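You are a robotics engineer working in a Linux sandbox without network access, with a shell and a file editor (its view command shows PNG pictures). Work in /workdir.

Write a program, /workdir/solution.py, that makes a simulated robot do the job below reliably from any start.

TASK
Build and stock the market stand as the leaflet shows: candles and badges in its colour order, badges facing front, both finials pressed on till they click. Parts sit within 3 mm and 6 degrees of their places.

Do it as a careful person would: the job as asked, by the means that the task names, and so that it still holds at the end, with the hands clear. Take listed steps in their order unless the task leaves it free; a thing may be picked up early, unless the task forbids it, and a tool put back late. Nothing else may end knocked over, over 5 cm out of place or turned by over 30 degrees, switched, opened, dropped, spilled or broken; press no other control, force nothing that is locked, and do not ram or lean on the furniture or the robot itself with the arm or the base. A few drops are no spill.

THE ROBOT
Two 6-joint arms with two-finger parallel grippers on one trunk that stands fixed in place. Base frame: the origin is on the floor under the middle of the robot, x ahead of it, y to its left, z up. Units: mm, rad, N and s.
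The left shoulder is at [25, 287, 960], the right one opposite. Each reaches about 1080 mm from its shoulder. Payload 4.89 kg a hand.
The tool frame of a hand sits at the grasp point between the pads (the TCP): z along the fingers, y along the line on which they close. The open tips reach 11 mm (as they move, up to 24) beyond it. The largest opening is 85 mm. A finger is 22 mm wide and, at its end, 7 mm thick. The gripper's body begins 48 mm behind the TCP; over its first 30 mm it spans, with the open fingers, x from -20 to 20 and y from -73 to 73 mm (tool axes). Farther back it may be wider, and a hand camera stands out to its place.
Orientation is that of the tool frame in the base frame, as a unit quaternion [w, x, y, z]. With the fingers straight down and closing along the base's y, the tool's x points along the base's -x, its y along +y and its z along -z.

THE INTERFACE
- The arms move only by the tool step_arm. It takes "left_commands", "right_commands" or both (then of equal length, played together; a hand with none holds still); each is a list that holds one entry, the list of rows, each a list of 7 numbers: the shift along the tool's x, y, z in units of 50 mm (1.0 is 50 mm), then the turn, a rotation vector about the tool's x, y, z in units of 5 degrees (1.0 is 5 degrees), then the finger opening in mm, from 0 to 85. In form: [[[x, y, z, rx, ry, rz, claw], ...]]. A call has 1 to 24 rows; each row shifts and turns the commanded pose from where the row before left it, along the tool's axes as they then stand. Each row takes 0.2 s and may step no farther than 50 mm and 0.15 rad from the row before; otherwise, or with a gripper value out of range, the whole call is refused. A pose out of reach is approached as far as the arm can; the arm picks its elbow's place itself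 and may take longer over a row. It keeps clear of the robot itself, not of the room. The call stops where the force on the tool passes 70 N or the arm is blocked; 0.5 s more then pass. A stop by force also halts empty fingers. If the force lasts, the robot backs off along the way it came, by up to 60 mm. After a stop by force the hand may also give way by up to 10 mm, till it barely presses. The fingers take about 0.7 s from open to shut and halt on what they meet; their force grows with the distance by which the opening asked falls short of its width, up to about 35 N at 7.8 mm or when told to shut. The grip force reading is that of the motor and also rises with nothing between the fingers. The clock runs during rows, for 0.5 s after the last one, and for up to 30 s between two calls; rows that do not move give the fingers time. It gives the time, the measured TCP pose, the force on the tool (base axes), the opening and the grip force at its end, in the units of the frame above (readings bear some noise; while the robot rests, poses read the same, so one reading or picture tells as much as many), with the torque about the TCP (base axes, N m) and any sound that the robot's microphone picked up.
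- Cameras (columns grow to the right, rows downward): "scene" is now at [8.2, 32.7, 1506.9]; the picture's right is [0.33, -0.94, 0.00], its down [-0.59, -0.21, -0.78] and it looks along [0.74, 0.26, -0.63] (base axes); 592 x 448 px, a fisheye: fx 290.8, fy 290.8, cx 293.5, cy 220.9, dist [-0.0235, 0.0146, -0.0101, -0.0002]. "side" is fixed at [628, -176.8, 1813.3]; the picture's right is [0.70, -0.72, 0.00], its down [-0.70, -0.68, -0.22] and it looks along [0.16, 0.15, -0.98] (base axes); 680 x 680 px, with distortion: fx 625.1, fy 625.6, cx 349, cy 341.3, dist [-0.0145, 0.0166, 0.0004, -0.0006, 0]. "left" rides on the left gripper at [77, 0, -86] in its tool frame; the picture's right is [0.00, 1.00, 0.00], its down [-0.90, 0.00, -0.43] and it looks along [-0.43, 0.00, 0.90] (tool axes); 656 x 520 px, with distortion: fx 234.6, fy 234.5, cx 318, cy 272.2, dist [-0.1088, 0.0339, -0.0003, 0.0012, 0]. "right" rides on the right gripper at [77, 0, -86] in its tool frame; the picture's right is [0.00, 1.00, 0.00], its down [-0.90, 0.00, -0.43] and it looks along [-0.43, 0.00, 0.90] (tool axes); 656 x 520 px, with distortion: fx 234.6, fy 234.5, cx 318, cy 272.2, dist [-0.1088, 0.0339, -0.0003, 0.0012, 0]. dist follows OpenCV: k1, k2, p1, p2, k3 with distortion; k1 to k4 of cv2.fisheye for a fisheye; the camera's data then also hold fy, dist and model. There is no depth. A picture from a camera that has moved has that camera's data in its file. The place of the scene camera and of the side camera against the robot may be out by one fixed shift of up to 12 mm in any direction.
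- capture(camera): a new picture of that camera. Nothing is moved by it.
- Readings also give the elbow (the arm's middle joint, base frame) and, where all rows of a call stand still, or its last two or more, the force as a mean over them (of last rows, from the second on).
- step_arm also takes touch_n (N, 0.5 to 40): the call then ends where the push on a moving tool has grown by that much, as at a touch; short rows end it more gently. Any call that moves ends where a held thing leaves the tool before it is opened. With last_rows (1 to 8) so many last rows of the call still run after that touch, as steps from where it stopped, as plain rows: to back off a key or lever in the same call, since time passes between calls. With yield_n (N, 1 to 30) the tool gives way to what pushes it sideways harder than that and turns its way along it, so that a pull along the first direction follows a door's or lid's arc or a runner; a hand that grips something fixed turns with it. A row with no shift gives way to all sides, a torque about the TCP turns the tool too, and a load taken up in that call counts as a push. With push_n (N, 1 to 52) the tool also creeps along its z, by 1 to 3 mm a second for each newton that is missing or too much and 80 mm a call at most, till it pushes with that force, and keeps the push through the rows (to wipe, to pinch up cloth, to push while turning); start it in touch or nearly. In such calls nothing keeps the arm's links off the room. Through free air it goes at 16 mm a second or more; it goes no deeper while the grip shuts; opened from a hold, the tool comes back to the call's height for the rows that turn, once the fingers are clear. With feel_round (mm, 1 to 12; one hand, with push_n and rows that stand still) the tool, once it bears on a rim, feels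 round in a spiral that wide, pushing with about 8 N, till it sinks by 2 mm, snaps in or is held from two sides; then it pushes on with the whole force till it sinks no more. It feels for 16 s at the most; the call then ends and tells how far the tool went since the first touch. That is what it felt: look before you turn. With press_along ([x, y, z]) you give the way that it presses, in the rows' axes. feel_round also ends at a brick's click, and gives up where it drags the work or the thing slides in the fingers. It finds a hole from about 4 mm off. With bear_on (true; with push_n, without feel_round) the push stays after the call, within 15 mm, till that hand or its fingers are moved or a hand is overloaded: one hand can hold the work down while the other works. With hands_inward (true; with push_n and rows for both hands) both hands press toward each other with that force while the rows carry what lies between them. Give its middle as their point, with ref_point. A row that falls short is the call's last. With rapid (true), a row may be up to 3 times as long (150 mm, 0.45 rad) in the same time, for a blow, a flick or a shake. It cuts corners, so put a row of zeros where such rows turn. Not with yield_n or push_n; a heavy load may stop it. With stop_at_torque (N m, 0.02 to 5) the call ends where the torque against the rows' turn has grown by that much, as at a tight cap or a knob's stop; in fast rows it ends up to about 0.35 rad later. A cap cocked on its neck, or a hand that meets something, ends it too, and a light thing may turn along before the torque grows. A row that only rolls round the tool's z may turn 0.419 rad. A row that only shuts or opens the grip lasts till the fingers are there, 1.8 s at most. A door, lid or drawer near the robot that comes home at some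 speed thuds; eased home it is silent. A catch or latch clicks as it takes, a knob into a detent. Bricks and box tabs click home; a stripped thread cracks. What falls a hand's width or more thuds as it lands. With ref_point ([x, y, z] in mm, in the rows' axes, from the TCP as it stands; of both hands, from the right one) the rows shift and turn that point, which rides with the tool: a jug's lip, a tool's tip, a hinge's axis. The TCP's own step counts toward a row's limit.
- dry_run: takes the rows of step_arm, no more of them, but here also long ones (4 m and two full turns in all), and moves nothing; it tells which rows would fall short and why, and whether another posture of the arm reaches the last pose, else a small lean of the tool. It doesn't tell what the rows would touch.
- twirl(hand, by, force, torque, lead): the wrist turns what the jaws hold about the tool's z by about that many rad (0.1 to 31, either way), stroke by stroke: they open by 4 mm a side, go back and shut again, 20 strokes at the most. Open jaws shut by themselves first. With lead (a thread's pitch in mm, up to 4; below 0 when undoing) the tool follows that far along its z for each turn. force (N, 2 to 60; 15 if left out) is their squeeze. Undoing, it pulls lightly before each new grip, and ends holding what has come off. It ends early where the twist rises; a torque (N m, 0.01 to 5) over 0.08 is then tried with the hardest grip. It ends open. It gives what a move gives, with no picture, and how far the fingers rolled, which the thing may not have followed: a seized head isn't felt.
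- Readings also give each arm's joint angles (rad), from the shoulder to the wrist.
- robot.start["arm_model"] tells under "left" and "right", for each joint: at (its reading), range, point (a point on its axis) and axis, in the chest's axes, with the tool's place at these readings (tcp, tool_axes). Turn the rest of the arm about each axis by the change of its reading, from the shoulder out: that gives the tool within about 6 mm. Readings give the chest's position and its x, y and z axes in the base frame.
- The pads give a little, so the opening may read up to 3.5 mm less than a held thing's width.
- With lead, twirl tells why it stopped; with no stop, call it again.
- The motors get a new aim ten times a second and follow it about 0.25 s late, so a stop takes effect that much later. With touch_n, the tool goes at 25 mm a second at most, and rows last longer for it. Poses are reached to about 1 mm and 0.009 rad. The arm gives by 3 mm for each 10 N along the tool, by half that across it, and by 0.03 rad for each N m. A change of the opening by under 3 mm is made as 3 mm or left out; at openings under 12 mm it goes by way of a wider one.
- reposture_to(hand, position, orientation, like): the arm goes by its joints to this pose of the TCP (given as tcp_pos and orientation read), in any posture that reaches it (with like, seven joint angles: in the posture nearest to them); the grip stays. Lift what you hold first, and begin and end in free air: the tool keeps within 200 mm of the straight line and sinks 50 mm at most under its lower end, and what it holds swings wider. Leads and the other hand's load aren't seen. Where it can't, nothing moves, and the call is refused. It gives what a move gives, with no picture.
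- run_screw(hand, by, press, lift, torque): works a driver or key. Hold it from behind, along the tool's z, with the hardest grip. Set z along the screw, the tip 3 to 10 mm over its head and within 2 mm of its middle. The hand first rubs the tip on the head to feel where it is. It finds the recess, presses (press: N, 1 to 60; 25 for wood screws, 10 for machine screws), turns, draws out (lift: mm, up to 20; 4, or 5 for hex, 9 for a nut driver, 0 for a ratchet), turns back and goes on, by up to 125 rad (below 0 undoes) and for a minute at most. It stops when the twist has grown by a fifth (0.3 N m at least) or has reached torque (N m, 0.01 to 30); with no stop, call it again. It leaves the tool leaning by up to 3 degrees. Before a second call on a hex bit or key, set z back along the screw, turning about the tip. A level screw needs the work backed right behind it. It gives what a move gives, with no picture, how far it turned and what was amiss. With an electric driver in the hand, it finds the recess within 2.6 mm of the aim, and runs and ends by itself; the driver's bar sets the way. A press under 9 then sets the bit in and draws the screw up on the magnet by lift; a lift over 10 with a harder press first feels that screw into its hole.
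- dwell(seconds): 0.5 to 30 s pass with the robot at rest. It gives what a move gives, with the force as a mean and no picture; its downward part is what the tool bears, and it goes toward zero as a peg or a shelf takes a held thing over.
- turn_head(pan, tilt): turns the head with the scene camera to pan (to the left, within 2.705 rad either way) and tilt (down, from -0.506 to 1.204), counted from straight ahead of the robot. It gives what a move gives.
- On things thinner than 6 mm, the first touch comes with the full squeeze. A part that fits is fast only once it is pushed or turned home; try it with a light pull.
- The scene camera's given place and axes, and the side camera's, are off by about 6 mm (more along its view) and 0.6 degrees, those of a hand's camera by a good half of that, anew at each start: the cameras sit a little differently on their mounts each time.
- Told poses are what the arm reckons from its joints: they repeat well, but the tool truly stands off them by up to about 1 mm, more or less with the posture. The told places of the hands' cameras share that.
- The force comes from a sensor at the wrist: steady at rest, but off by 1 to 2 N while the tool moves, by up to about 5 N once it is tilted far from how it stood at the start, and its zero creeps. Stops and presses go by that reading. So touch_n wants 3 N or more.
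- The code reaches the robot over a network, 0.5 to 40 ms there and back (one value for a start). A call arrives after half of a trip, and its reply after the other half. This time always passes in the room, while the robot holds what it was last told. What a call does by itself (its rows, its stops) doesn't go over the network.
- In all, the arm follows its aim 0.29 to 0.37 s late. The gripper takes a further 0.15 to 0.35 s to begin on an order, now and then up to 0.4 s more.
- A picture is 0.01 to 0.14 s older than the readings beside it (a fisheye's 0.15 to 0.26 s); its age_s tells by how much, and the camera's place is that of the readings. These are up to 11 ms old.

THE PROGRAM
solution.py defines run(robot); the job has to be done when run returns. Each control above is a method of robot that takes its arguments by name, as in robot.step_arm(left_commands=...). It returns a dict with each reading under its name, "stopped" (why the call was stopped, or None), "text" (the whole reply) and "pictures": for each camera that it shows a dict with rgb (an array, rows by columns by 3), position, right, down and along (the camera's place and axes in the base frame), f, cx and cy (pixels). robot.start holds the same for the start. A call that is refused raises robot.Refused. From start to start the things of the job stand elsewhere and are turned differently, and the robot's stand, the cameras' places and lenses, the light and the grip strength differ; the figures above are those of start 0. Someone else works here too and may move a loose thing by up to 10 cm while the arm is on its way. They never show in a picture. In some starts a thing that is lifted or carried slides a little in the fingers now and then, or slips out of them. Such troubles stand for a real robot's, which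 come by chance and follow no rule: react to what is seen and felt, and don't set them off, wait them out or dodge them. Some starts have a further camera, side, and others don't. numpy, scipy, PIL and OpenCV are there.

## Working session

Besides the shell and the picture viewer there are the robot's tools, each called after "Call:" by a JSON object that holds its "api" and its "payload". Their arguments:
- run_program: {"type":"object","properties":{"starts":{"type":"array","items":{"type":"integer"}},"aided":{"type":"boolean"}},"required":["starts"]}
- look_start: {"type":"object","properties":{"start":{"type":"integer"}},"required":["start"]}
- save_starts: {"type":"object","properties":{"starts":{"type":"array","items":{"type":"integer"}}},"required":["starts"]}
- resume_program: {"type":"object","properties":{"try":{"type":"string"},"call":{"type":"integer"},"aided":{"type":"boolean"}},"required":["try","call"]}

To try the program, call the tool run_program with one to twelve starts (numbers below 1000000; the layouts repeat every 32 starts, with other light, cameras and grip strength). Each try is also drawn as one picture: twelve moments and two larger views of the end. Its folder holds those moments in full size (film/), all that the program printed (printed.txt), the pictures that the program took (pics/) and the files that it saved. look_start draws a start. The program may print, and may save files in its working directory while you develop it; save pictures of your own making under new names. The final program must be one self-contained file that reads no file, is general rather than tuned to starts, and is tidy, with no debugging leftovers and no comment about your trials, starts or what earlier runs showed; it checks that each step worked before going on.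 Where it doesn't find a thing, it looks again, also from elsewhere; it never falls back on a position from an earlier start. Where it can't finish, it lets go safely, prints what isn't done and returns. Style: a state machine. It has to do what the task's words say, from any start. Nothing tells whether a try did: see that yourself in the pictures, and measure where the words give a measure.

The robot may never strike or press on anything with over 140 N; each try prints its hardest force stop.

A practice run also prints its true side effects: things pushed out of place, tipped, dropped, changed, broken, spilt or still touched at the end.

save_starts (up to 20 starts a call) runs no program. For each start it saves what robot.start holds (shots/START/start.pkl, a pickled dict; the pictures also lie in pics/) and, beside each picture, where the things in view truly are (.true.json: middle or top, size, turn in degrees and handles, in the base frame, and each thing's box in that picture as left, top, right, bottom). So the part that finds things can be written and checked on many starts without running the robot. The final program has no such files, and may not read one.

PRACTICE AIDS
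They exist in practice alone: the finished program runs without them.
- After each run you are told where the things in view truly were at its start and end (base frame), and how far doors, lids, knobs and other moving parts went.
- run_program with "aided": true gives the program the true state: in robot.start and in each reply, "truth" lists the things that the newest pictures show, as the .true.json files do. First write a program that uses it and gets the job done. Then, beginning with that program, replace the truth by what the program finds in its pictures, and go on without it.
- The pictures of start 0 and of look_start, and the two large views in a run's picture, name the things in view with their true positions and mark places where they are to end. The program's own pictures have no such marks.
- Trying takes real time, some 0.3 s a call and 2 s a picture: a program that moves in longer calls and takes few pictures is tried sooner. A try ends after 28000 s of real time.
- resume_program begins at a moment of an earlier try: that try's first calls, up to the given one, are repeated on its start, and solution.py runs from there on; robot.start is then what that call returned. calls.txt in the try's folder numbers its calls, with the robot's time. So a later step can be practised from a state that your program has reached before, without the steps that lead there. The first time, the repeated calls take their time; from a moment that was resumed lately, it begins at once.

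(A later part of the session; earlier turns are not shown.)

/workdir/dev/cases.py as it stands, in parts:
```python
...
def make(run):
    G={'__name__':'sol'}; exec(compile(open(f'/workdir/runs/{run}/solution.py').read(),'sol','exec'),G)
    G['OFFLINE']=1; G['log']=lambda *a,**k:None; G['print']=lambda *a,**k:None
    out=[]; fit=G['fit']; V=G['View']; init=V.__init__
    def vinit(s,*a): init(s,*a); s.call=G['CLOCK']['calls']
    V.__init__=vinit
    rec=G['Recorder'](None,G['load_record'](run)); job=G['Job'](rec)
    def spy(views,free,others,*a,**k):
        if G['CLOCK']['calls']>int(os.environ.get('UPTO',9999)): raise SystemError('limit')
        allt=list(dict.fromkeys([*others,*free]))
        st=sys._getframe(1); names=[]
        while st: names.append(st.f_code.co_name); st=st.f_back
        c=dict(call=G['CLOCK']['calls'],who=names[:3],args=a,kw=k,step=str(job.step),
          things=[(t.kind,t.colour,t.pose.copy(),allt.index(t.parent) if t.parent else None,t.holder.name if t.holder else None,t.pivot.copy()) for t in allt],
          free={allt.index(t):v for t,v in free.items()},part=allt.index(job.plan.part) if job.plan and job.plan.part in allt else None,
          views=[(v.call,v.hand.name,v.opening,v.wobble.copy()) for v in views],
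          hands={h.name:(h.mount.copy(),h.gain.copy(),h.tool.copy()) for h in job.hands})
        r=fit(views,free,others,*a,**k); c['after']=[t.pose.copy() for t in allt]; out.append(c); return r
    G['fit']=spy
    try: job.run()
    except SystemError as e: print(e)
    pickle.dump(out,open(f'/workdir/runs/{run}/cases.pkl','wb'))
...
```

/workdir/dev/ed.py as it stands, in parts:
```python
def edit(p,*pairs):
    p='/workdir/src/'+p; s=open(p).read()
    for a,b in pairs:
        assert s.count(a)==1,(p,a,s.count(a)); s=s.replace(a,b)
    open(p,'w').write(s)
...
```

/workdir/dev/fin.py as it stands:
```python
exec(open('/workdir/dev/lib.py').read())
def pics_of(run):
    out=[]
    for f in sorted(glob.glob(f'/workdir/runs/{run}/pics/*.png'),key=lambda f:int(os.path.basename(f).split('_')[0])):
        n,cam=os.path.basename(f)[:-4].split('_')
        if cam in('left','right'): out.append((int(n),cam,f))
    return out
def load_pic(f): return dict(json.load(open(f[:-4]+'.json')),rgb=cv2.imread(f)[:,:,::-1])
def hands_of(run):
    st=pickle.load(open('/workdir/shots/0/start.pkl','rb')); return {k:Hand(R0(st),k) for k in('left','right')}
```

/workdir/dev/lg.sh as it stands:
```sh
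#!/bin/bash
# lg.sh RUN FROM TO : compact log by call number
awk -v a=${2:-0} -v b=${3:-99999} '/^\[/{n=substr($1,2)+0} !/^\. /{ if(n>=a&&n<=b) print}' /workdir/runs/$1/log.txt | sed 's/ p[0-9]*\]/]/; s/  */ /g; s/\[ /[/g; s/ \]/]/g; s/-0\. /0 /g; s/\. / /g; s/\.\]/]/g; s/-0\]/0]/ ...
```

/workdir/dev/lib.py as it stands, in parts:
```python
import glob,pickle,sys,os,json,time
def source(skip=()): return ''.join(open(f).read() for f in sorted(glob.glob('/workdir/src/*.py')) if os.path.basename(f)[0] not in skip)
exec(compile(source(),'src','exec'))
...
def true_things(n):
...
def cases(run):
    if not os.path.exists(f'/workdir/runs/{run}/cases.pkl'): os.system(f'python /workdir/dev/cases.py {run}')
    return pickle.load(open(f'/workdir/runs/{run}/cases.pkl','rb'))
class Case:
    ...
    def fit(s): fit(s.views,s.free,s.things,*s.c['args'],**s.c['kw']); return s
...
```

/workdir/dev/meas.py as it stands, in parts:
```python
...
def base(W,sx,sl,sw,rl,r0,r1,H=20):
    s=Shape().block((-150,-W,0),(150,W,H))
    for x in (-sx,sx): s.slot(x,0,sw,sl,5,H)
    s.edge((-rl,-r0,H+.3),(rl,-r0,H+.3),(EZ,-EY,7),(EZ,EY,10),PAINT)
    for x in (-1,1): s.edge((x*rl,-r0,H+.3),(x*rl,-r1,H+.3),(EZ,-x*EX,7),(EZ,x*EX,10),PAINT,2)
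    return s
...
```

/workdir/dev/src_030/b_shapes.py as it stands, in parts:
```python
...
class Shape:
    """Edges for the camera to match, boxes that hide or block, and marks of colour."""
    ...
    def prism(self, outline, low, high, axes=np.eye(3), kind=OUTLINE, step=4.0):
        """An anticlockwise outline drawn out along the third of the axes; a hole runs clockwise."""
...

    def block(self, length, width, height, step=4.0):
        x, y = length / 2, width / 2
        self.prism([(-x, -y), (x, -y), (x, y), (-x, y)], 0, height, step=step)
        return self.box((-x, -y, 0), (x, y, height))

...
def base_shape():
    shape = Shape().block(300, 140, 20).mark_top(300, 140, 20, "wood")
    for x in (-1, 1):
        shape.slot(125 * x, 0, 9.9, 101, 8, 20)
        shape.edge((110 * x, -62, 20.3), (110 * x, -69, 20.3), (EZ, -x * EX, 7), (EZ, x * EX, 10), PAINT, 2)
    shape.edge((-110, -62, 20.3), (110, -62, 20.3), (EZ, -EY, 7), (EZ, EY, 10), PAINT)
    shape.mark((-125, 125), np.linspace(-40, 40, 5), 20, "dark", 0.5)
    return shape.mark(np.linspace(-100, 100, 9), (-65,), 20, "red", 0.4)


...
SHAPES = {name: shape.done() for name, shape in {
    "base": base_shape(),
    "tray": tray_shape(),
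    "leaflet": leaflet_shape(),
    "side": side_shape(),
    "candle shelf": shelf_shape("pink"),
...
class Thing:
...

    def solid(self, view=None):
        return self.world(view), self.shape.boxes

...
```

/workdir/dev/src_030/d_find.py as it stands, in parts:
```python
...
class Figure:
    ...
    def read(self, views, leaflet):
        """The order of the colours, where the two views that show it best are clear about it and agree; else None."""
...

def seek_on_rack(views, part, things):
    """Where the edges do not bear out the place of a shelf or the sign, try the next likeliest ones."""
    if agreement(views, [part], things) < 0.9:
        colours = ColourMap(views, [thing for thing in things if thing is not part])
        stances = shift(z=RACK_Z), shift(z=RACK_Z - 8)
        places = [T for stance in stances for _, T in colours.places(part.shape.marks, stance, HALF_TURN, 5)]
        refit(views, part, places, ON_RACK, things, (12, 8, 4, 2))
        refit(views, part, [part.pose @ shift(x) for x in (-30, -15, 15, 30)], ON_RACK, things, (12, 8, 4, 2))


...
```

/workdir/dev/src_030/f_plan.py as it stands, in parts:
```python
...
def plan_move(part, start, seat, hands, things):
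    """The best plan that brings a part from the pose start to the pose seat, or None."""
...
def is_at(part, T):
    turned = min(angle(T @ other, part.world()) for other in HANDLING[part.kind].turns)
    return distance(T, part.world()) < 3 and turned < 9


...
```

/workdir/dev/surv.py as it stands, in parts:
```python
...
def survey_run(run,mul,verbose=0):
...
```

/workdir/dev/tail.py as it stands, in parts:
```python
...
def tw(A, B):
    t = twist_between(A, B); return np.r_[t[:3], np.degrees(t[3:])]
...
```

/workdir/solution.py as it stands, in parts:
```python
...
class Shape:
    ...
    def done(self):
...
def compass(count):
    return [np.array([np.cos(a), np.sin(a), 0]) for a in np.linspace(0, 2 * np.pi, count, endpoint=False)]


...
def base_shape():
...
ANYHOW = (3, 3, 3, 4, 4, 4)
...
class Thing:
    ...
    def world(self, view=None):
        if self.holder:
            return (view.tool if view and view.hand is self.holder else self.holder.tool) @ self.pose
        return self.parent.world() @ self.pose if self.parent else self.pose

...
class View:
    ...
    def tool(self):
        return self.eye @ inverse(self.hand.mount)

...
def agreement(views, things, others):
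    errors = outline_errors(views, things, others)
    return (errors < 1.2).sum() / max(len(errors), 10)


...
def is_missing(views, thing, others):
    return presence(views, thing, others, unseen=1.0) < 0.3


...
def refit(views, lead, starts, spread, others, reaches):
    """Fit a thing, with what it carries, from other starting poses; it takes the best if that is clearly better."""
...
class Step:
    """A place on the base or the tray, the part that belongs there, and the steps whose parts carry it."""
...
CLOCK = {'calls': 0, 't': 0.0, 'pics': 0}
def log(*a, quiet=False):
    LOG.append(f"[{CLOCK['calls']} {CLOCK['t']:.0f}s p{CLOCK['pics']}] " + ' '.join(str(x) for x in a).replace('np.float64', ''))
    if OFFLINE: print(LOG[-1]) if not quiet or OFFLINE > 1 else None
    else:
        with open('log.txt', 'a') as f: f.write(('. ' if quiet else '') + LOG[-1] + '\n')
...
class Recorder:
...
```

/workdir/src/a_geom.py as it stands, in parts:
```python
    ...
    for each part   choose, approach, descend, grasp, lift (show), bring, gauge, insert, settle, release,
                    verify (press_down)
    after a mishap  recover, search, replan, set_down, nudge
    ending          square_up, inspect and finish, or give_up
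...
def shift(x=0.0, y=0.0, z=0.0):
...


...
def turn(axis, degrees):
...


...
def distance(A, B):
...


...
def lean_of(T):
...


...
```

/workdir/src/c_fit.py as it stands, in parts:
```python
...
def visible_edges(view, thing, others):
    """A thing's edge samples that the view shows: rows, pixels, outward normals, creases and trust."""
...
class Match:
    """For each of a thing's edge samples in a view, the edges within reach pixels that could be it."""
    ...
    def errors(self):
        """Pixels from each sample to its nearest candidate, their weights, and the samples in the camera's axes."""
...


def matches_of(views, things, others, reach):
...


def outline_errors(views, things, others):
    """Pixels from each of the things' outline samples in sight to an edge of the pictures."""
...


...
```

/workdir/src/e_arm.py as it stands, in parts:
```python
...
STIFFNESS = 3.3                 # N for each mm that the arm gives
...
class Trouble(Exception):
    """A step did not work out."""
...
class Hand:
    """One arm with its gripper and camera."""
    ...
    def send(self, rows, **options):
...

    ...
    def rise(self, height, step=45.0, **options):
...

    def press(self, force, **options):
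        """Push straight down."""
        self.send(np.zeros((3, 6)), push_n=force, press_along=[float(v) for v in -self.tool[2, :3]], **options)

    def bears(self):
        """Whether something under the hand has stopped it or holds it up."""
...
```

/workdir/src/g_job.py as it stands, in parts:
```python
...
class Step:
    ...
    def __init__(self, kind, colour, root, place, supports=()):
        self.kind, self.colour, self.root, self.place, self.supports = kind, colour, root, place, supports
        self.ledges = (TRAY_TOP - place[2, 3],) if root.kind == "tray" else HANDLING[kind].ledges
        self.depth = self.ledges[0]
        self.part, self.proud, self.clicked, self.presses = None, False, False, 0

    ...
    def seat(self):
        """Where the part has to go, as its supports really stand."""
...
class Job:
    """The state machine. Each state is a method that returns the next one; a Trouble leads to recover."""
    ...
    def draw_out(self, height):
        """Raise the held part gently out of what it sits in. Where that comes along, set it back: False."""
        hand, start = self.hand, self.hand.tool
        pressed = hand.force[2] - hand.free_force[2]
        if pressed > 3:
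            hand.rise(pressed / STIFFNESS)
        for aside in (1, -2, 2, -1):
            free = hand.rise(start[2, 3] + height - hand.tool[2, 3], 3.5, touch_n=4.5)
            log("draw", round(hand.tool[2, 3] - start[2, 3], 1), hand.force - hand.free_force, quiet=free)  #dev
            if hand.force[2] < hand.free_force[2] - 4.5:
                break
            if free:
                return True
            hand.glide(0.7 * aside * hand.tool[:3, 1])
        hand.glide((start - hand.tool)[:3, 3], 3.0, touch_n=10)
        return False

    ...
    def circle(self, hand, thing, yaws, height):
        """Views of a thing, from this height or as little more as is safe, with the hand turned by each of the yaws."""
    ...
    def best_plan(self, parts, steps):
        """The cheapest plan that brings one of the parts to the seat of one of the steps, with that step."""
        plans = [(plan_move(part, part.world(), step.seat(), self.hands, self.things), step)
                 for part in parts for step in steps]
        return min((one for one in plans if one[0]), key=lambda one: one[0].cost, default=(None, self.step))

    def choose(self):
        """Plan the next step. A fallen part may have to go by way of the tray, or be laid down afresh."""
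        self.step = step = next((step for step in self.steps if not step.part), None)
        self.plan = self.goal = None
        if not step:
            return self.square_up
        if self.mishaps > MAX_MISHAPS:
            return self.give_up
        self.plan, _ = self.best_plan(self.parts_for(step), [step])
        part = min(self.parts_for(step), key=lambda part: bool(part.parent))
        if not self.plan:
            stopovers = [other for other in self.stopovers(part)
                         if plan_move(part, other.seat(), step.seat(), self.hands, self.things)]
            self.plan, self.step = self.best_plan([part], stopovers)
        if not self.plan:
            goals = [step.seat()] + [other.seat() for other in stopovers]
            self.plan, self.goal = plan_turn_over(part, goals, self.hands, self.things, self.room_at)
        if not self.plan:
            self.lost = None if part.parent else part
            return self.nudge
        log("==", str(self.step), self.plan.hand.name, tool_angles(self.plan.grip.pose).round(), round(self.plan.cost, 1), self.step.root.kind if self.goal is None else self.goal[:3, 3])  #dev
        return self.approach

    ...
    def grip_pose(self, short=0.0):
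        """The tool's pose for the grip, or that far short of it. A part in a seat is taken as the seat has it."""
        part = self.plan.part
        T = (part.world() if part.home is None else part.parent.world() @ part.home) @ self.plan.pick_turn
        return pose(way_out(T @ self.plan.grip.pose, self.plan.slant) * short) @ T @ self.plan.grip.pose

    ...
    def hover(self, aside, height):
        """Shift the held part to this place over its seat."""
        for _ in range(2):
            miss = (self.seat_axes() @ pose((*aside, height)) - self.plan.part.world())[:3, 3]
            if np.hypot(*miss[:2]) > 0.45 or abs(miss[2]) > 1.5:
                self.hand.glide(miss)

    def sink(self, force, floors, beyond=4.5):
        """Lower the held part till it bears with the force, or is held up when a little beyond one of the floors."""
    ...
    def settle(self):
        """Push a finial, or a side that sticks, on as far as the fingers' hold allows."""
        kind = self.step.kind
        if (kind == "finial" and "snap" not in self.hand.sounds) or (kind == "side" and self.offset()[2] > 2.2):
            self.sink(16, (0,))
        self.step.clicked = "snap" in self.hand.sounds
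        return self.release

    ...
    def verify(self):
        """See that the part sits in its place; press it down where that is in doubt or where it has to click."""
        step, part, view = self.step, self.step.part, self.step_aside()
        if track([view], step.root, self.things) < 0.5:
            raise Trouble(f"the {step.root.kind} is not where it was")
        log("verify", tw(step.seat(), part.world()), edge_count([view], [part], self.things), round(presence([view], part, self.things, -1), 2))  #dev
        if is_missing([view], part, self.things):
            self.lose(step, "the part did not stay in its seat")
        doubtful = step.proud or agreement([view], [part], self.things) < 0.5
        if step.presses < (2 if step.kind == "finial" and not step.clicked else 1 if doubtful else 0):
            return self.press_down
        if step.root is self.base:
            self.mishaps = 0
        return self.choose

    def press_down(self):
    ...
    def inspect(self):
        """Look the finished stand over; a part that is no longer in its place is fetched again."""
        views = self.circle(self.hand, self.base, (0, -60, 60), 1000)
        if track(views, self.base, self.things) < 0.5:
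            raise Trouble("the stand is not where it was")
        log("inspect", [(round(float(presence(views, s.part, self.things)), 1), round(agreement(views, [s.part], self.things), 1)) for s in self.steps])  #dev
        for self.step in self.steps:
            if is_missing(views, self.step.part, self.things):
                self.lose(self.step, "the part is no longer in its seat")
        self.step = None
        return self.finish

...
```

```bash
cd /workdir && cp -r src dev/src_036 && cat > /tmp/t6.py <<'EOF'
exec(open('/workdir/dev/surv.py').read().split("if __name__")[0])
import io,contextlib
for run in sys.argv[1:]:
    with contextlib.redirect_stdout(io.StringIO()): J,o=survey_run(run,(1,1,1))
    e=outline_errors(J.views,[J.base],J.things); TT=true_things(int(run.split('start')[1]))
    allm=np.concatenate([np.abs(m.errors()[0]) for m in matches_of(J.views,[J.base],J.things,2)])
    print(run,o[:6],'%.3f %.3f %.3f'%((allm<1.2).mean(),(allm<.4).mean(),np.median(allm)),(J.base.pose-TT['base'].pose)[:2,3],'wob %.2f'%np.sqrt(np.mean([v.wobble[:3]**2 for v in J.views])),tw(J.right.told_mount,J.right.mount).round(1),tw(J.left.told_mount,J.left.mount).round(1),flush=True)
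EOF
R="030_start225 030_start226 030_start227 030_start228 030_start229 030_start230 036_start1058 036_start1037"
python /tmp/t6.py $R > /tmp/o_old.txt &
sleep 8; python - <<'EOF'
exec(open('/workdir/dev/ed.py').read())
edit('b_shapes.py',('''    def block(self, length, width, height, step=4.0):
        x, y = length / 2, width / 2
        self.prism([(-x, -y), (x, -y), (x, y), (-x, y)], 0, height, step=step)''','''    def block(self, length, width, height, step=4.0, feet=0.0):
        x, y = length / 2, width / 2
        self.prism([(-x, -y), (x, -y), (x, y), (-x, y)], feet, height, step=step)'''),
('Shape().block(300, 140, 20).mark_top','Shape().block(300, 140, 20, feet=3).mark_top'))
EOF
python /tmp/t6.py $R > /tmp/o_new.txt; wait; paste -d'\n' /tmp/o_old.txt /tmp/o_new.txt
```

```text
030_start225 S R L  0.781 0.265 0.696 [-0.3 -0. ] wob 0.28 [ 3.6  1.1 -5.5 -0.3  0.   0.1] [-4.5  0.7 -3.7  0.1  0.5  0.1]
030_start225 S R L  0.786 0.289 0.686 [-0.3 -0. ] wob 0.28 [ 3.7  1.1 -5.5 -0.3  0.   0.1] [-4.5  0.7 -3.7  0.1  0.5  0.1]
030_start226 S R L  0.816 0.356 0.575 [ 0.4 -0.6] wob 0.29 [ 0.5 -2.9  6.1  0.2 -0.2  0.1] [ 0.3 -1.8 -0.2 -0.1  0.2  0.1]
030_start226 S R L  0.822 0.370 0.539 [ 0.3 -0.6] wob 0.28 [ 0.8 -3.   6.2  0.2 -0.2  0.1] [ 0.2 -2.  -0.2 -0.1  0.2  0.1]
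030_start227 S R L  0.835 0.408 0.498 [ 0.3 -0.1] wob 0.29 [-4.6 -0.1 -6.8 -0.   0.2 -0. ] [ 3.8 -3.4 -6.3 -0.1 -0.1  0.2]
030_start227 S R L  0.840 0.437 0.469 [0.2 0.1] wob 0.29 [-4.5 -0.1 -6.7 -0.   0.3 -0.1] [ 3.2 -3.2 -6.1 -0.  -0.   0.2]
030_start228 S R L  0.836 0.380 0.557 [ 0.1 -0.1] wob 0.21 [-1.   3.1  2.  -0.2 -0.1 -0.1] [-0.6  0.1 -5.5 -0.1 -0.3  0.3]
030_start228 S R L  0.879 0.378 0.565 [0.1 0.2] wob 0.20 [-0.9  3.1  2.1 -0.2  0.  -0.1] [-1.6  0.5 -5.4 -0.  -0.1  0.3]
030_start229 S R L  0.853 0.428 0.491 [-0.7  0.4] wob 0.24 [ 1.  -1.8  3.1  0.1 -0.   0.2] [-0.6 -1.9 -1.8 -0.3  0.1  0. ]
030_start229 S R L  0.660 0.345 0.795 [-0.6  0.4] wob 0.50 [ 1.5 -2.2  3.2 -0.  -0.1  0.1] [-0.8 -1.5 -1.7 -0.2  0.1 -0. ]
030_start230 S R L  0.837 0.420 0.512 [0.1 0.2] wob 0.21 [-1.9 -0.9 -5.9 -0.  -0.2 -0.2] [ 2.   0.9 -0.4 -0.1 -0.5  0.4]
030_start230 S R L  0.841 0.428 0.497 [0.2 0.2] wob 0.22 [-1.8 -0.9 -5.8 -0.  -0.2 -0.2] [ 2.1  0.8 -0.3 -0.1 -0.5  0.4]
036_start1058 S R L  0.870 0.396 0.505 [ 0.2 -0.4] wob 0.30 [-1.1  1.1  1.1 -0.1 -0.3  0. ] [ 0.7  1.7  2.7 -0.3  0.2 -0. ]
036_start1058 S R L  0.846 0.396 0.524 [ 0.1 -0.4] wob 0.29 [-0.9  1.   1.2 -0.1 -0.3  0. ] [ 0.8  1.6  2.7 -0.3  0.1 -0. ]
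036_start1037 S R L  0.818 0.387 0.523 [ 0.1 -0.4] wob 0.25 [-2.  -2.7 -5.  -0.4  0.1  0.3] [2.5 3.1 1.  0.  0.  0.2]
036_start1037 S R L  0.787 0.407 0.531 [ 0.1 -0.4] wob 0.26 [-1.8 -3.1 -4.9 -0.4  0.1  0.2] [2.4 2.9 1.1 0.  0.  0.2]
```

```bash
cd /workdir && cat > /tmp/t6.py <<'EOF'
exec(open('/workdir/dev/surv.py').read().split("if __name__")[0])
import io,contextlib
feet=float(sys.argv[1]); r=SHAPES['base'].rows; r[np.abs(r[:,2]-3)<.01,2]=feet
cal=Job.calibrate; OUT=[]
def calibrate(J,things):
    cal(J,things)
    if len(things)==1:
        ms=matches_of(J.views,[J.base],J.things,2)
        E=np.concatenate([m.errors()[0] for m in ms]); Pt=np.vstack([m.points for m in ms]); cr=np.concatenate([m.crease for m in ms]); a=np.abs(E); ok=a<3
        outer=(np.abs(Pt[:,0])>149)|(np.abs(Pt[:,1])>69.5)
        OUT.append('%.3f %.3f %.3f wob %.2f bottom %.2f top %.2f crease %.2f'%((a<1.2).mean(),(a<.4).mean(),np.median(a),np.sqrt(np.mean([v.wobble[:3]**2 for v in J.views])),np.median(E[ok&(Pt[:,2]<3.1)]),np.median(E[ok&outer&(Pt[:,2]>19.9)&~cr]),np.median(E[ok&outer&cr])))
        raise Trouble('')
Job.calibrate=calibrate
for run in sys.argv[2:]:
    with contextlib.redirect_stdout(io.StringIO()): J,o=survey_run(run,(1,1,1))
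    print(run,feet,OUT[-1],flush=True)
EOF
R="030_start225 030_start226 030_start227 030_start228 030_start229 030_start230 036_start1058 036_start1037"
python /tmp/t6.py 0 $R > /tmp/o_old.txt & python /tmp/t6.py 3 $R > /tmp/o_new.txt; wait; paste -d'\n' /tmp/o_old.txt /tmp/o_new.txt
```

```text
030_start225 0.0 0.966 0.766 0.207 wob 0.14 bottom -1.01 top 0.05 crease 0.21
030_start225 3.0 0.973 0.793 0.196 wob 0.15 bottom -0.14 top 0.05 crease 0.14
030_start226 0.0 0.930 0.804 0.176 wob 0.33 bottom -0.68 top 0.03 crease 0.18
030_start226 3.0 0.942 0.852 0.150 wob 0.29 bottom -0.09 top 0.03 crease 0.02
030_start227 0.0 0.960 0.822 0.145 wob 0.24 bottom -0.50 top 0.02 crease 0.39
030_start227 3.0 0.971 0.896 0.126 wob 0.15 bottom -0.04 top 0.02 crease 0.09
030_start228 0.0 0.935 0.768 0.203 wob 0.30 bottom -0.70 top 0.01 crease 0.46
030_start228 3.0 0.946 0.848 0.162 wob 0.19 bottom -0.07 top 0.01 crease 0.14
030_start229 0.0 0.940 0.808 0.151 wob 0.18 bottom -0.42 top 0.00 crease 0.24
030_start229 3.0 0.952 0.863 0.113 wob 0.12 bottom -0.05 top -0.00 crease 0.02
030_start230 0.0 0.915 0.750 0.177 wob 0.21 bottom -0.60 top -0.00 crease 0.37
030_start230 3.0 0.933 0.800 0.150 wob 0.24 bottom -0.10 top -0.00 crease 0.21
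036_start1058 0.0 0.943 0.833 0.134 wob 0.15 bottom -0.72 top 0.02 crease 0.15
036_start1058 3.0 0.956 0.876 0.112 wob 0.11 bottom -0.07 top 0.02 crease -0.00
036_start1037 0.0 0.924 0.730 0.167 wob 0.23 bottom -0.43 top 0.02 crease 0.30
036_start1037 3.0 0.936 0.800 0.117 wob 0.18 bottom -0.07 top 0.01 crease 0.04
```

```bash
cd /workdir && (python dev/cases.py 036_start1037 & python dev/cases.py 036_start1043; wait); cat > /tmp/t7.py <<'EOF'
exec(open('/workdir/dev/lib.py').read())
acc={}
for run in sys.argv[1:]:
    last={}
    for c in cases(run):
        if c['call']>45 and len(c['views'])<=3: last[c['call']]=c
    for c in last.values():
        C=Case(run,c); C.fit()
        for v in C.views:
          for t in C.things:
            if t not in C.free: continue
            rows,uv,nrm,crease,trust=visible_edges(v,t,C.things)
            if not len(rows): continue
            m=Match(v,t,C.things,3); e,w,loc=m.errors()
            for r,ee,l in zip(rows,e,loc):
                d=np.linalg.norm(l)
                if d>260: continue
                tg=np.abs(r[3:6]); 
                if t.shape.rounds: key=(t.kind,'r%.1f'%np.hypot(*r[:2]) if tg[2]<.3 or tg[2]>.99 else 'cone', 'z%.0f'%r[2] if tg[2]<.3 else 'flank')
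                elif tg.max()<.9999: key=(t.kind,'bore','z%.0f'%r[2])
                else: key=(t.kind,)+tuple('*' if tg[i]>.9 else '%.1f'%r[i] for i in range(3))
                acc.setdefault(key,[]).append((ee*l[2]/235 if abs(ee)<4 else np.nan,c['call']))
for k in sorted(acc):
    a=np.array(acc[k]); e=a[:,0]; f=np.isfinite(e)
    if len(set(a[:,1]))>=8 and len(e)>60 and (abs(np.nanmedian(e))>0.3 or f.mean()<.5): print(k,len(e),'found %.2f'%f.mean(),'med %.2f'%np.nanmedian(e),'iqr %.2f'%np.subtract(*np.nanpercentile(e,(75,25))))
print(len(acc))
EOF
python /tmp/t7.py 036_start1037 036_start1043 2>&1 | grep -v Warn
```

```text
('candle', 'cone', 'flank') 100 found 0.77 med 0.34 iqr 0.79
('candle shelf', '140.0', '*', '0.0') 110 found 0.95 med -0.35 iqr 1.08
('side', '-17.0', '*', '64.0') 297 found 0.82 med -0.57 iqr 1.25
('side', '-17.0', '-4.5', '*') 84 found 0.30 med -0.10 iqr 0.46
('side', '-17.0', '4.5', '*') 91 found 0.30 med -0.15 iqr 0.87
('side', '0.0', '*', '84.0') 247 found 0.67 med 0.52 iqr 0.89
('side', '17.0', '*', '100.0') 279 found 0.65 med 0.44 iqr 1.91
('side', '17.0', '-4.5', '*') 151 found 0.47 med -0.05 iqr 0.21
('side', '43.0', '-4.5', '*') 66 found 0.38 med -0.23 iqr 0.74
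('side', '43.0', '4.5', '*') 61 found 0.31 med -0.49 iqr 0.72
('side', '60.0', '*', '84.0') 110 found 0.49 med 0.11 iqr 0.33
179
```

```bash
cd /workdir && grep -h "\] inspect" runs/02[5-9]*/log.txt runs/03*/log.txt | sed 's/.*inspect //' | python -c "
import sys,numpy as np
A=[eval(l) for l in sys.stdin]; A=np.array([a for a in A if len(a)==17]); print(A.shape); print(A.min(0).T); print(np.median(A,0).T)"; grep -h "sink" runs/036_start10{37,43,22,30}/log.txt | tail -150 | grep -B1 -A0 "sink 16" | cut -c1-100 | head -20; for r in 1037 1043 1022 1030 248 1089; do grep -A14 "== red finial" runs/036_start$r/log.txt >/dev/null; grep -A40 "== red finial" runs/036_start$r/log.txt | grep "sink\|heard" | sed 's/  */ /g' | cut -c1-90; done
```

```text
(19, 17, 2)
[[0.  0.  1.  0.9 0.7 0.7 0.7 0.7 0.6 0.8 0.8 0.8 0.8 0.9 0.9 1.  1. ]
 [0.5 0.4 0.8 0.8 0.6 0.6 0.5 0.6 0.7 0.8 0.7 0.8 0.7 0.6 0.9 0.8 0.7]]
[[0.7 0.6 1.  1.  0.8 0.8 0.7 0.8 0.8 1.  1.  1.  1.  1.  0.9 1.  1. ]
 [0.6 0.6 0.9 0.9 0.8 0.8 0.7 0.8 0.8 0.9 0.9 1.  0.9 1.  1.  1.  0.9]]
[501 712s p105] sink 9 [0.5 0.  1.6] TOUCH [-0.6  0.1  1.6]
[502 713s p105] sink 16 [ 0.7 -0.7  1.1]  [-0.4  1.  10. ]
--
[538 758s p112] sink 9 [ 1.  -0.3  1.4] TOUCH [ 0.4 -0.2  1.2]
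[539 759s p112] sink 16 [ 1.3 -0.2  1.2]  [ 0.6 -1.4 11.9]
--
[621 910s p117] sink 9 [0.3 0.3 0.1]  [ 0.2 -0.8  6.4]
[622 911s p117] sink 16 [-0.1  0.  -1.2]  [-0.3 -0.3 13. ]
--
[648 945s p122] sink 9 [0.3 1.2 1.7] TOUCH [0.3 0.3 1. ]
[649 946s p122] sink 16 [0.3 0.8 1.3]  [0.4 0.2 8.8]
--
[559 829s p113] sink 9 [ 0.4 -0.1  0.9]  [0.1 0.  9.2]
[560 830s p113] sink 16 [ 0.2 -0.4 -0.2]  [ 0.2 -0.4 15. ]
. [572 900s p122] sink 9 [-0.2 0.5 4.3] [-0.2 0.5 -0.3]
[573 902s p122] sink 9 [-0.2 0. 2.1] TOUCH [-0.2 0. 1.3]
[574 904s p122] sink 16 [-0.1 0.2 1.7] [ 0.4 0.1 12.6]
[587 924s p124] > heard: snap
. [613 961s p129] sink 9 [-0.2 -0.6 4.7] [ 0.1 -0.2 0.2]
[614 963s p129] sink 9 [-0.1 -0.4 2.1] TOUCH [ 0. -0.4 1.8]
[615 964s p129] sink 16 [ 0.4 -0.5 1.7] [-0.4 -0.3 14. ]
[625 980s p131] > heard: snap
. [500 710s p105] sink 9 [ 0.3 -0.1 4. ] [-0.3 0.5 -0.1]
[501 712s p105] sink 9 [0.5 0. 1.6] TOUCH [-0.6 0.1 1.6]
[502 713s p105] sink 16 [ 0.7 -0.7 1.1] [-0.4 1. 10. ]
[512 726s p107] > heard: snap
. [537 756s p112] sink 9 [ 0.5 -0.1 4.1] [ 0.2 -0.7 0.3]
[538 758s p112] sink 9 [ 1. -0.3 1.4] TOUCH [ 0.4 -0.2 1.2]
[539 759s p112] sink 16 [ 1.3 -0.2 1.2] [ 0.6 -1.4 11.9]
[549 772s p114] > heard: snap
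. [620 908s p117] sink 9 [ 0.1 -0.1 4.7] [ 0.8 -0.1 -0.5]
[621 910s p117] sink 9 [0.3 0.3 0.1] [ 0.2 -0.8 6.4]
[622 911s p117] > heard: snap
[622 911s p117] sink 16 [-0.1 0. -1.2] [-0.3 -0.3 13. ]
. [647 943s p122] sink 9 [-0.1 0.7 4.1] [ 0.7 0.2 -0.8]
[648 945s p122] sink 9 [0.3 1.2 1.7] TOUCH [0.3 0.3 1. ]
[649 946s p122] sink 16 [0.3 0.8 1.3] [0.4 0.2 8.8]
[662 968s p124] > heard: snap
. [530 787s p108] sink 9 [-0.2 -0.2 4.5] [-0.3 -0.1 0.6]
[531 789s p108] > heard: snap
[531 789s p108] sink 9 [0.4 0.4 0.5] TOUCH [-0.7 -0.3 0. ]
. [558 827s p113] sink 9 [0.3 0.1 4.7] [ 0.2 -0.2 0.6]
[559 829s p113] sink 9 [ 0.4 -0.1 0.9] [0.1 0. 9.2]
[560 830s p113] > heard: snap
[560 830s p113] sink 16 [ 0.2 -0.4 -0.2] [ 0.2 -0.4 15. ]
. [511 755s p105] sink 9 [ 0.2 -0.4 5.1] [-0.1 -0.3 0.4]
[512 757s p105] sink 9 [-0.1 0. 2.5] TOUCH [-0.1 0.1 2.3]
[513 758s p105] sink 16 [-0.2 -0.4 2.1] [-0.4 0.1 12.1]
[526 779s p107] > heard: snap
. [577 879s p122] sink 9 [ 0.6 -0.2 4.4] [-0.1 0.6 0. ]
[578 882s p122] > heard: snap
[578 882s p122] sink 9 [ 1.1 -0.9 0.7] TOUCH [-0.1 0.4 -0.6]
. [613 932s p113] sink 9 [ 0.3 -0.6 4.7] [-0.4 -0.1 -0.6]
[614 934s p113] sink 9 [-0.1 -0.4 -0.1] TOUCH [-0.8 0.5 2.1]
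[615 936s p113] sink 16 [ 0.3 -0.6 -0.5] [-1. 0.6 8.5]
[625 950s p115] > heard: snap
. [648 980s p120] sink 9 [ 0.4 -0.1 4.5] [-0.3 -0.2 -0.2]
[649 982s p120] sink 9 [ 0.9 -0.1 0.6] TOUCH [ 0.2 -0.1 1.2]
[650 983s p120] sink 16 [ 0.6 -0. 0.3] [0.1 0. 9. ]
[663 1005s p122] > heard: snap
```

```bash
cd /workdir && python - <<'EOF'
exec(open('/workdir/dev/ed.py').read())
edit('e_arm.py',('''    def press(self, force, **options):
        """Push straight down."""
        self.send(np.zeros((3, 6)), push_n=force, press_along=[float(v) for v in -self.tool[2, :3]], **options)
''','''    def press(self, force):
        """Push straight down."""
        self.send(np.zeros((3, 6)), push_n=force, press_along=[float(v) for v in -self.tool[2, :3]])

    def ease(self):
        """Rise till the hand no longer presses on what is under it, which it would otherwise drag along."""
        pressed = self.force[2] - self.free_force[2]
        if pressed > 3:
            self.rise(pressed / STIFFNESS)
'''))
edit('g_job.py',('''        pressed = hand.force[2] - hand.free_force[2]
        if pressed > 3:
            hand.rise(pressed / STIFFNESS)
''','''        hand.ease()
'''),
('''        """Shift the held part to this place over its seat."""
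''','''        """Shift the held part to this place over its seat."""
        self.hand.ease()
'''),
('plans = [(plan_move(part, part.world(), step.seat(), self.hands, self.things), step)','plans = [(plan_move(part, part.as_seated(), step.seat(), self.hands, self.things), step)'),
('''        """The tool's pose for the grip, or that far short of it. A part in a seat is taken as the seat has it."""
        part = self.plan.part
        T = (part.world() if part.home is None else part.parent.world() @ part.home) @ self.plan.pick_turn
''','''        """The tool's pose for the grip, or that far short of it."""
        T = self.plan.part.as_seated() @ self.plan.pick_turn
'''),
('''            self.sink(16, (0,))
        self.step.clicked''','''            if self.sink(16, (0,)) < -3.5 and not self.hand.bears():
                raise Trouble("nothing bears the part")
        self.step.clicked'''),
('''        if step.root is self.base:
            self.mishaps = 0
        return self.choose
''','''        if step.root is self.base and not step.passed:
            step.passed, self.mishaps = True, 0
        return self.inspect if self.next_step() and self.next_step().kind == "sign" else self.choose
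'''),
('self.part, self.proud, self.clicked, self.presses = None, False, False, 0','self.part, self.proud, self.clicked, self.passed, self.presses = None, False, False, False, 0'),
('''    def choose(self):
''','''    def next_step(self):
        return next((step for step in self.steps if not step.part), None)

    def choose(self):
'''),
('self.step = step = next((step for step in self.steps if not step.part), None)','self.step = step = self.next_step()'),
('''"""Look the finished stand over; a part that is no longer in its place is fetched again."""''','''"""Look the stand over, before the sign goes on and at the end. A part that is astray is taken again."""'''),
('''for s in self.steps])  #dev
        for self.step in self.steps:
            if is_missing(views, self.step.part, self.things):
''','''for s in self.steps if s.part])  #dev
        for self.step in self.steps:
            part = self.step.part
            if not part:
                return self.choose
            if (part.kind == "post" and has_tipped(views, part, self.things)) or is_missing(views, part, self.things):
'''))
edit('d_find.py',('''def seek_on_rack(''','''def has_tipped(views, part, things):
    """Whether the views show that a round part leans in its seat; its pose is then brought up to date."""
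    starts = [part.home @ turn(axis, 11) for axis in compass(10)]
    return (agreement(views, [part], things) < 0.6 and refit(views, part, starts, ANYHOW, things, (8, 5, 3, 2))
            and lean_of(part.world()) > 4)


def seek_on_rack('''))
edit('f_plan.py',('''    return distance(T, part.world()) < 3 and turned < 9
''','''    top = shift(z=part.shape.corners[:, 2].max())
    return distance(T, part.world()) < 3 and distance(T @ top, part.world() @ top) < 9 and turned < 9
'''))
edit('a_geom.py',('''                    verify (press_down)
''','''                    verify (press_down, inspect)
'''))
EOF
grep -n "press(" src/*.py; grep -n "def parts_for" -A8 src/g_job.py
./build.sh 036_start1058 1432 && python - <<'EOF'
s=open('/workdir/solution.py').read()
s+='''
_ease = Hand.ease
def _e(s):
    import sys
    if CLOCK['calls'] >= 1432 or sys._getframe(1).f_code.co_name != 'hover': _ease(s)
Hand.ease = _e
SHAPES['base'] = (lambda S: S.done())((lambda: None, None)[0]() or __import__('types').FunctionType(base_shape.__code__, dict(globals(), Shape=type('S', (Shape,), {'block': lambda s, *a, feet=0: Shape.block(s, *a)})))())
'''
open('/workdir/solution.py','w').write(s)
EOF
python -c "
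import solution as s; print(s.SHAPES['base'].rows[:,2].min(), len(s.SHAPES['base'].rows))"
```

```text
src/e_arm.py:144:    def press(self, force):
src/f_plan.py:240:def plan_press(part, hands, things):
src/g_job.py:594:        hand, T = plan_press(step.part, self.hands, self.things)
src/g_job.py:601:        T = plan_press(step.part, [hand], self.things)[1]
src/g_job.py:607:                hand.press(force)
286:    def parts_for(self, step):
287-        return [part for part in self.parts
288-                if (part.kind, part.colour) == (step.kind, step.colour) and self.base not in part.lineage()]
289-
290-    def make_room(self):
291-        """Draw the bare base to where the arms reach all its places, if they do so badly where it lies."""
292-        demands = [(self.parts_for(step)[0], step.place) for step in self.steps
293-                   if step.kind in ("side", "badge", "finial") and abs(step.place[0, 3]) > 50]
294-        found = self.slides < MAX_SLIDES and plan_slide(self.base, demands, self.hands, self.things, self.room_at)
0.0 829
```

```bash
cd /workdir && cat > swap.py <<'EOF'
# swap.py RUN CALL: replay a run with its own code, and go on with the code in src from that call
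import sys,glob
run,call=sys.argv[1],int(sys.argv[2])
old=open(f'/workdir/runs/{run}/solution.py').read()
new=''.join(open(f).read() for f in sorted(glob.glob('/workdir/src/*.py')))
old+=f'''
RESUME = ({run!r}, {call})
NEW_SOURCE = {new!r}
_dump = Recorder.dump
def _swap(s, x):
    _dump(s, x)
    if CLOCK['calls'] + 1 == {call} and s.i:
        import gc
        G = globals(); olds = {{v: k for k, v in G.items() if isinstance(v, type) and v.__module__ == G['__name__'] and k not in ('Recorder', 'Trouble')}}
        objs = [o for o in gc.get_objects() if type(o) in olds]; keep = G['run']
        exec(compile(NEW_SOURCE, 'new', 'exec'), G); G['run'] = keep
        for o in objs:
            o.__class__ = G[olds[type(o)].replace('DropJob', 'Job')]
            if isinstance(o, Thing): o.shape = SHAPES[o.kind]
        Step.passed = False
        log('SWAPPED')
Recorder.dump = _swap
'''
open('/workdir/solution.py','w').write(old)
EOF
python swap.py 036_start1058 1428 && python -m py_compile solution.py
```

```text
(no output)
```

Call:
{"api": "resume_program", "payload": {"try": "036_start1058", "call": 1428}}

```text
start 1058: the program ran to its end; ended at 1924 s after 10 calls; force stops 0; side effects: none; picture: runs/038_start1058/film.png
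truly, at the start (base frame, mm): stall stand base middle [725.0, 1.0, 750.0], turned 67.0 degrees; stepped side middle [911.0, -349.0, 794.0], turned -90.0 degrees; stepped side middle [911.0, -404.0, 794.0], turned -90.0 degrees; badge shelf middle [792.0, 272.0, 762.0], turned 177.0 degrees; candle shelf middle [875.0, 373.0, 761.0], turned -179.0 degrees; badge card middle [719.0, -284.0, 772.0], turned -90.0 degrees; badge card middle [718.0, -400.0, 772.0], turned -90.0 degrees; badge card middle [719.0, -226.0, 772.0], turned -90.0 degrees; badge card middle [718.0, -342.0, 772.0], turned -90.0 degrees; stall candle middle [786.0, -342.0, 786.0], turned -90.0 degrees; stall candle middle [786.0, -226.0, 786.0], turned -90.0 degrees; stall candle middle [786.0, -400.0, 786.0], turned -90.0 degrees; stall candle middle [786.0, -284.0, 786.0], turned -90.0 degrees; sign post middle [956.0, -224.0, 809.0], turned -90.0 degrees; sign post middle [956.0, -284.0, 809.0], turned -90.0 degrees; stall sign middle [759.0, 210.0, 771.0], turned 179.0 degrees
truly, at the end (base frame, mm): stall stand base middle [725.0, 0.0, 750.0], turned 67.0 degrees; stepped side middle [676.0, -115.0, 798.0], turned 67.0 degrees; stepped side middle [773.0, 116.0, 798.0], turned 67.0 degrees; badge shelf middle [696.0, 12.0, 838.0], turned -113.0 degrees; candle shelf middle [751.0, -11.0, 802.0], turned -113.0 degrees; badge card middle [675.0, -51.0, 863.0], turned 67.0 degrees; badge card middle [691.0, -10.0, 863.0], turned 67.0 degrees; badge card middle [708.0, 31.0, 863.0], turned 67.0 degrees; badge card middle [725.0, 71.0, 863.0], turned 67.0 degrees; stall candle middle [719.0, -85.0, 802.0], turned -112.0 degrees; stall candle middle [740.0, -35.0, 802.0], turned -113.0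 degrees; stall candle middle [761.0, 15.0, 802.0], turned -98.0 degrees; stall candle middle [782.0, 65.0, 802.0], turned -113.0 degrees; sign post middle [735.0, 104.0, 896.0], turned -38.0 degrees; sign post middle [653.0, -69.0, 900.0], turned -125.0 degrees; stall sign middle [759.0, 210.0, 771.0], turned 179.0 degrees
The leaflet shows the badges blue, orange, purple, green and the candles yellow, purple, green, red.
blue badge: the part slipped out of the fingers
blue badge: the part does not go in
blue badge: the part does not go in
blue badge: the part does not go in
blue badge: the part does not go in
blue badge: the part does not go in
blue badge: the part does not go in
blue badge: the part does not go in
amber post: the part is no longer in its seat
Traceback (most recent call last):
  File "solution.py", line 2633, in run
    J = (DropJob if DROPS else Job)(r); J.run()
                                        ~~~~~^^
  File "solution.py", line 1823, in run
    state = state()
  File "new", line 2396, in recover
  File "new", line 2141, in grip_pose
AttributeError: 'Thing' object has no attribute 'as_seated'

{'calls': 1438, 't': 1923.6, 'pics': 185} 146 112
```

```bash
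cd /workdir && python - <<'EOF'
exec(open('/workdir/dev/ed.py').read())
edit('b_shapes.py',('''    def solid(self, view=None):
''','''    def as_seated(self):
        """Its pose without the play that it has in its seat, if it sits in one."""
        return self.world() if self.home is None else self.parent.world() @ self.home

    def solid(self, view=None):
'''))
edit('g_job.py',('''        views = self.circle(self.hand, self.base, (0, -60, 60), 1000)
''','''        self.plan, views = None, self.circle(self.hand, self.base, (0, -60, 60), 1000)
'''))
EOF
sed -n '/def inspect/,/def finish/p' src/g_job.py
```

```text
    def inspect(self):
        """Look the stand over, before the sign goes on and at the end. A part that is astray is taken again."""
        self.plan, views = None, self.circle(self.hand, self.base, (0, -60, 60), 1000)
        if track(views, self.base, self.things) < 0.5:
            raise Trouble("the stand is not where it was")
        log("inspect", [(round(float(presence(views, s.part, self.things)), 1), round(agreement(views, [s.part], self.things), 1)) for s in self.steps if s.part])  #dev
        for self.step in self.steps:
            part = self.step.part
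            if not part:
                return self.choose
            if (part.kind == "post" and has_tipped(views, part, self.things)) or is_missing(views, part, self.things):
                self.lose(self.step, "the part is no longer in its seat")
        self.step = None
        return self.finish

    def finish(self):
```

```bash
cd /workdir && python swap.py 036_start1058 1428 && python -m py_compile solution.py
```

```text
(no output)
```

Call:
{"api": "resume_program", "payload": {"try": "036_start1058", "call": 1428}}

```text
start 1058: the program ran to its end; ended at 2251 s after 209 calls; force stops 0; side effects: none; picture: runs/039_start1058/film.png
truly, at the start (base frame, mm): stall stand base middle [725.0, 1.0, 750.0], turned 67.0 degrees; stepped side middle [911.0, -349.0, 794.0], turned -90.0 degrees; stepped side middle [911.0, -404.0, 794.0], turned -90.0 degrees; badge shelf middle [792.0, 272.0, 762.0], turned 177.0 degrees; candle shelf middle [875.0, 373.0, 761.0], turned -179.0 degrees; badge card middle [719.0, -284.0, 772.0], turned -90.0 degrees; badge card middle [718.0, -400.0, 772.0], turned -90.0 degrees; badge card middle [719.0, -226.0, 772.0], turned -90.0 degrees; badge card middle [718.0, -342.0, 772.0], turned -90.0 degrees; stall candle middle [786.0, -342.0, 786.0], turned -90.0 degrees; stall candle middle [786.0, -226.0, 786.0], turned -90.0 degrees; stall candle middle [786.0, -400.0, 786.0], turned -90.0 degrees; stall candle middle [786.0, -284.0, 786.0], turned -90.0 degrees; sign post middle [956.0, -224.0, 809.0], turned -90.0 degrees; sign post middle [956.0, -284.0, 809.0], turned -90.0 degrees; stall sign middle [759.0, 210.0, 771.0], turned 179.0 degrees
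truly, at the end (base frame, mm): stall stand base middle [725.0, 0.0, 750.0], turned 67.0 degrees; stepped side middle [675.0, -114.0, 798.0], turned 67.0 degrees; stepped side middle [773.0, 116.0, 798.0], turned 67.0 degrees; badge shelf middle [696.0, 12.0, 838.0], turned -113.0 degrees; candle shelf middle [751.0, -10.0, 802.0], turned -113.0 degrees; badge card middle [674.0, -50.0, 863.0], turned 67.0 degrees; badge card middle [691.0, -10.0, 863.0], turned 67.0 degrees; badge card middle [708.0, 31.0, 863.0], turned 67.0 degrees; badge card middle [725.0, 71.0, 863.0], turned 67.0 degrees; stall candle middle [719.0, -85.0, 802.0], turned -112.0 degrees; stall candle middle [740.0, -35.0, 802.0], turned -113.0 degrees; stall candle middle [761.0, 15.0, 802.0], turned -98.0 degrees; stall candle middle [782.0, 65.0, 802.0], turned -113.0 degrees; sign post middle [735.0, 104.0, 896.0], turned -37.0 degrees; sign post middle [657.0, -80.0, 896.0], turned -124.0 degrees; stall sign middle [697.0, 12.0, 932.0], turned -113.0 degrees
The leaflet shows the badges blue, orange, purple, green and the candles yellow, purple, green, red.
blue badge: the part slipped out of the fingers
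blue badge: the part does not go in
blue badge: the part does not go in
blue badge: the part does not go in
blue badge: the part does not go in
blue badge: the part does not go in
blue badge: the part does not go in
blue badge: the part does not go in
amber post: the part is no longer in its seat
The stand is built and stocked.
{'calls': 1637, 't': 2250.7, 'pics': 226} 593 129
```

```bash
cd /workdir && bash dev/lg.sh 039_start1058 1428 1560 | cut -c1-230
```

```text
[1432 1914s] verify [0.3 -0.2 -0.2 0 -0.2 0] (107, 117) 0.98
[1438 1924s] inspect [(0.7, (0.8)), (0.6, (0.6)), (1.0, (1.0)), (1.0, (0.9)), (1.0, (0.8)), (1.0, (0.8)), (1.0, (0.8)), (1.0, (0.9)), (0.8, (0.7)), (1.0, (0.9)), (0.9, (0.7)), (1.0, (1.0)), 
[1438 1924s] TROUBLE inspect the part is no longer in its seat
[1441 1930s] again base [724.4 0.7 740] 67.2 [0.3 0.1 0 0 0 0] 1 0.99
[1450 1942s] search [653.4 -68.6 898.7] 0.97 (292, 373)
[1462 1966s] found [653.2 -68.6 900.2] [-0.1 0.2 1] [-0.2 -1 0.2]
[1462 1966s] == amber post right [0 13 0] 0.8 base
[1469 1987s] spot [0.1 0.7 0.9 0.6 -0.1 0] 0.68 (79, 117) 1.0
[1472 1991s] grasp 13.6 [0.1 0.1 0.1] [-0.8 -0.8 -0.2]
[1482 2007s] show [0.8 -0.4 -0.2 -0.1 -0.1 0] [(56, 62), (67, 68)] [0.1 0.1 0]
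[1485 2010s] sight part [0.3 0.1 0 0 -0.1 0] (55, 61) root [0.2 -0.5 0] 0.87
[1487 2012s] sight part [-0.3 0.1 0.1 0 0.1 0] (54, 61) root [-0.2 0.2 0] 0.86
[1489 2017s] sink 8 [0.5 4.5 12.2] TOUCH [0.3 0.3 1.6]
[1490 2017s] sight part [0.2 -0.2 0.2 -0.2 -0.1 0] (53, 60) root [-0.1 0.1 0] 0.89
[1490 2017s] gauge [0.1 -0.3 -1 -0.3 0 0] off [0.6 4.6 11 -0.3 0 -0.1] (53, 60)
[1494 2024s] sink 9 [0.5 -0.2 -0.6] [-1.1 0.3 8.8]
[1498 2028s] verify [0 -0.1 -0.1 -0.1 -0.1 0] (120, 125) 1.0
[1505 2038s] inspect [(0.7, (0.7)), (0.6, (0.6)), (1.0, (1.0)), (1.0, (0.9)), (1.0, (0.9)), (1.0, (0.8)), (1.0, (0.9)), (1.0, (0.9)), (0.8, (0.8)), (1.0, (0.9)), (0.9, (0.7)), (1.0, (1.0)), 
[1505 2038s] == cream sign left [0 8 0] 1.4 base
[1517 2060s] grasp 16.0 [-0.1 0.2 0.7] [1 -0.1 0]
[1521 2067s] sight part [-1.2 0.1 2.5 0 1.1 0] (59, 62) root [0.2 0.3 -0.1] 0.92
[1523 2072s] sink 8 [-0.8 3.3 48.6] TOUCH [0.1 -0.1 2.4]
[1524 2072s] sight part [0.1 -0.1 0 0 0 0] (64, 64) root [0.1 -0.3 0] 0.88
[1524 2072s] gauge [0 0 -2.5 0 -0.4 0] off [-1.1 4.3 46 -0.5 0 0.2] (64, 64)
[1529 2078s] sink 9 [-0.1 -0.4 36.9] [-0.6 0.3 8.6]
[1534 2087s] sink 9 [0.3 0 0.5] TOUCH [-0.2 0.1 2]
[1538 2091s] verify [0.4 0.3 0.1 0.3 0.1 -0.3] (98, 98) 0.99
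[1538 2091s] == red finial right [0 8 0] 1.2 base
[1549 2108s] grasp 19.2 [0.1 -0.1 0.1] [0.1 0.4 0]
[1553 2114s] sight part [-0.1 -0.3 0.6 0 -0.6 0] (23, 23) root [0.5 -0.5 0] 0.89
[1555 2116s] sight part [0 0 0 0 0 0] (23, 23) root [-0.1 0 0] 0.84
```

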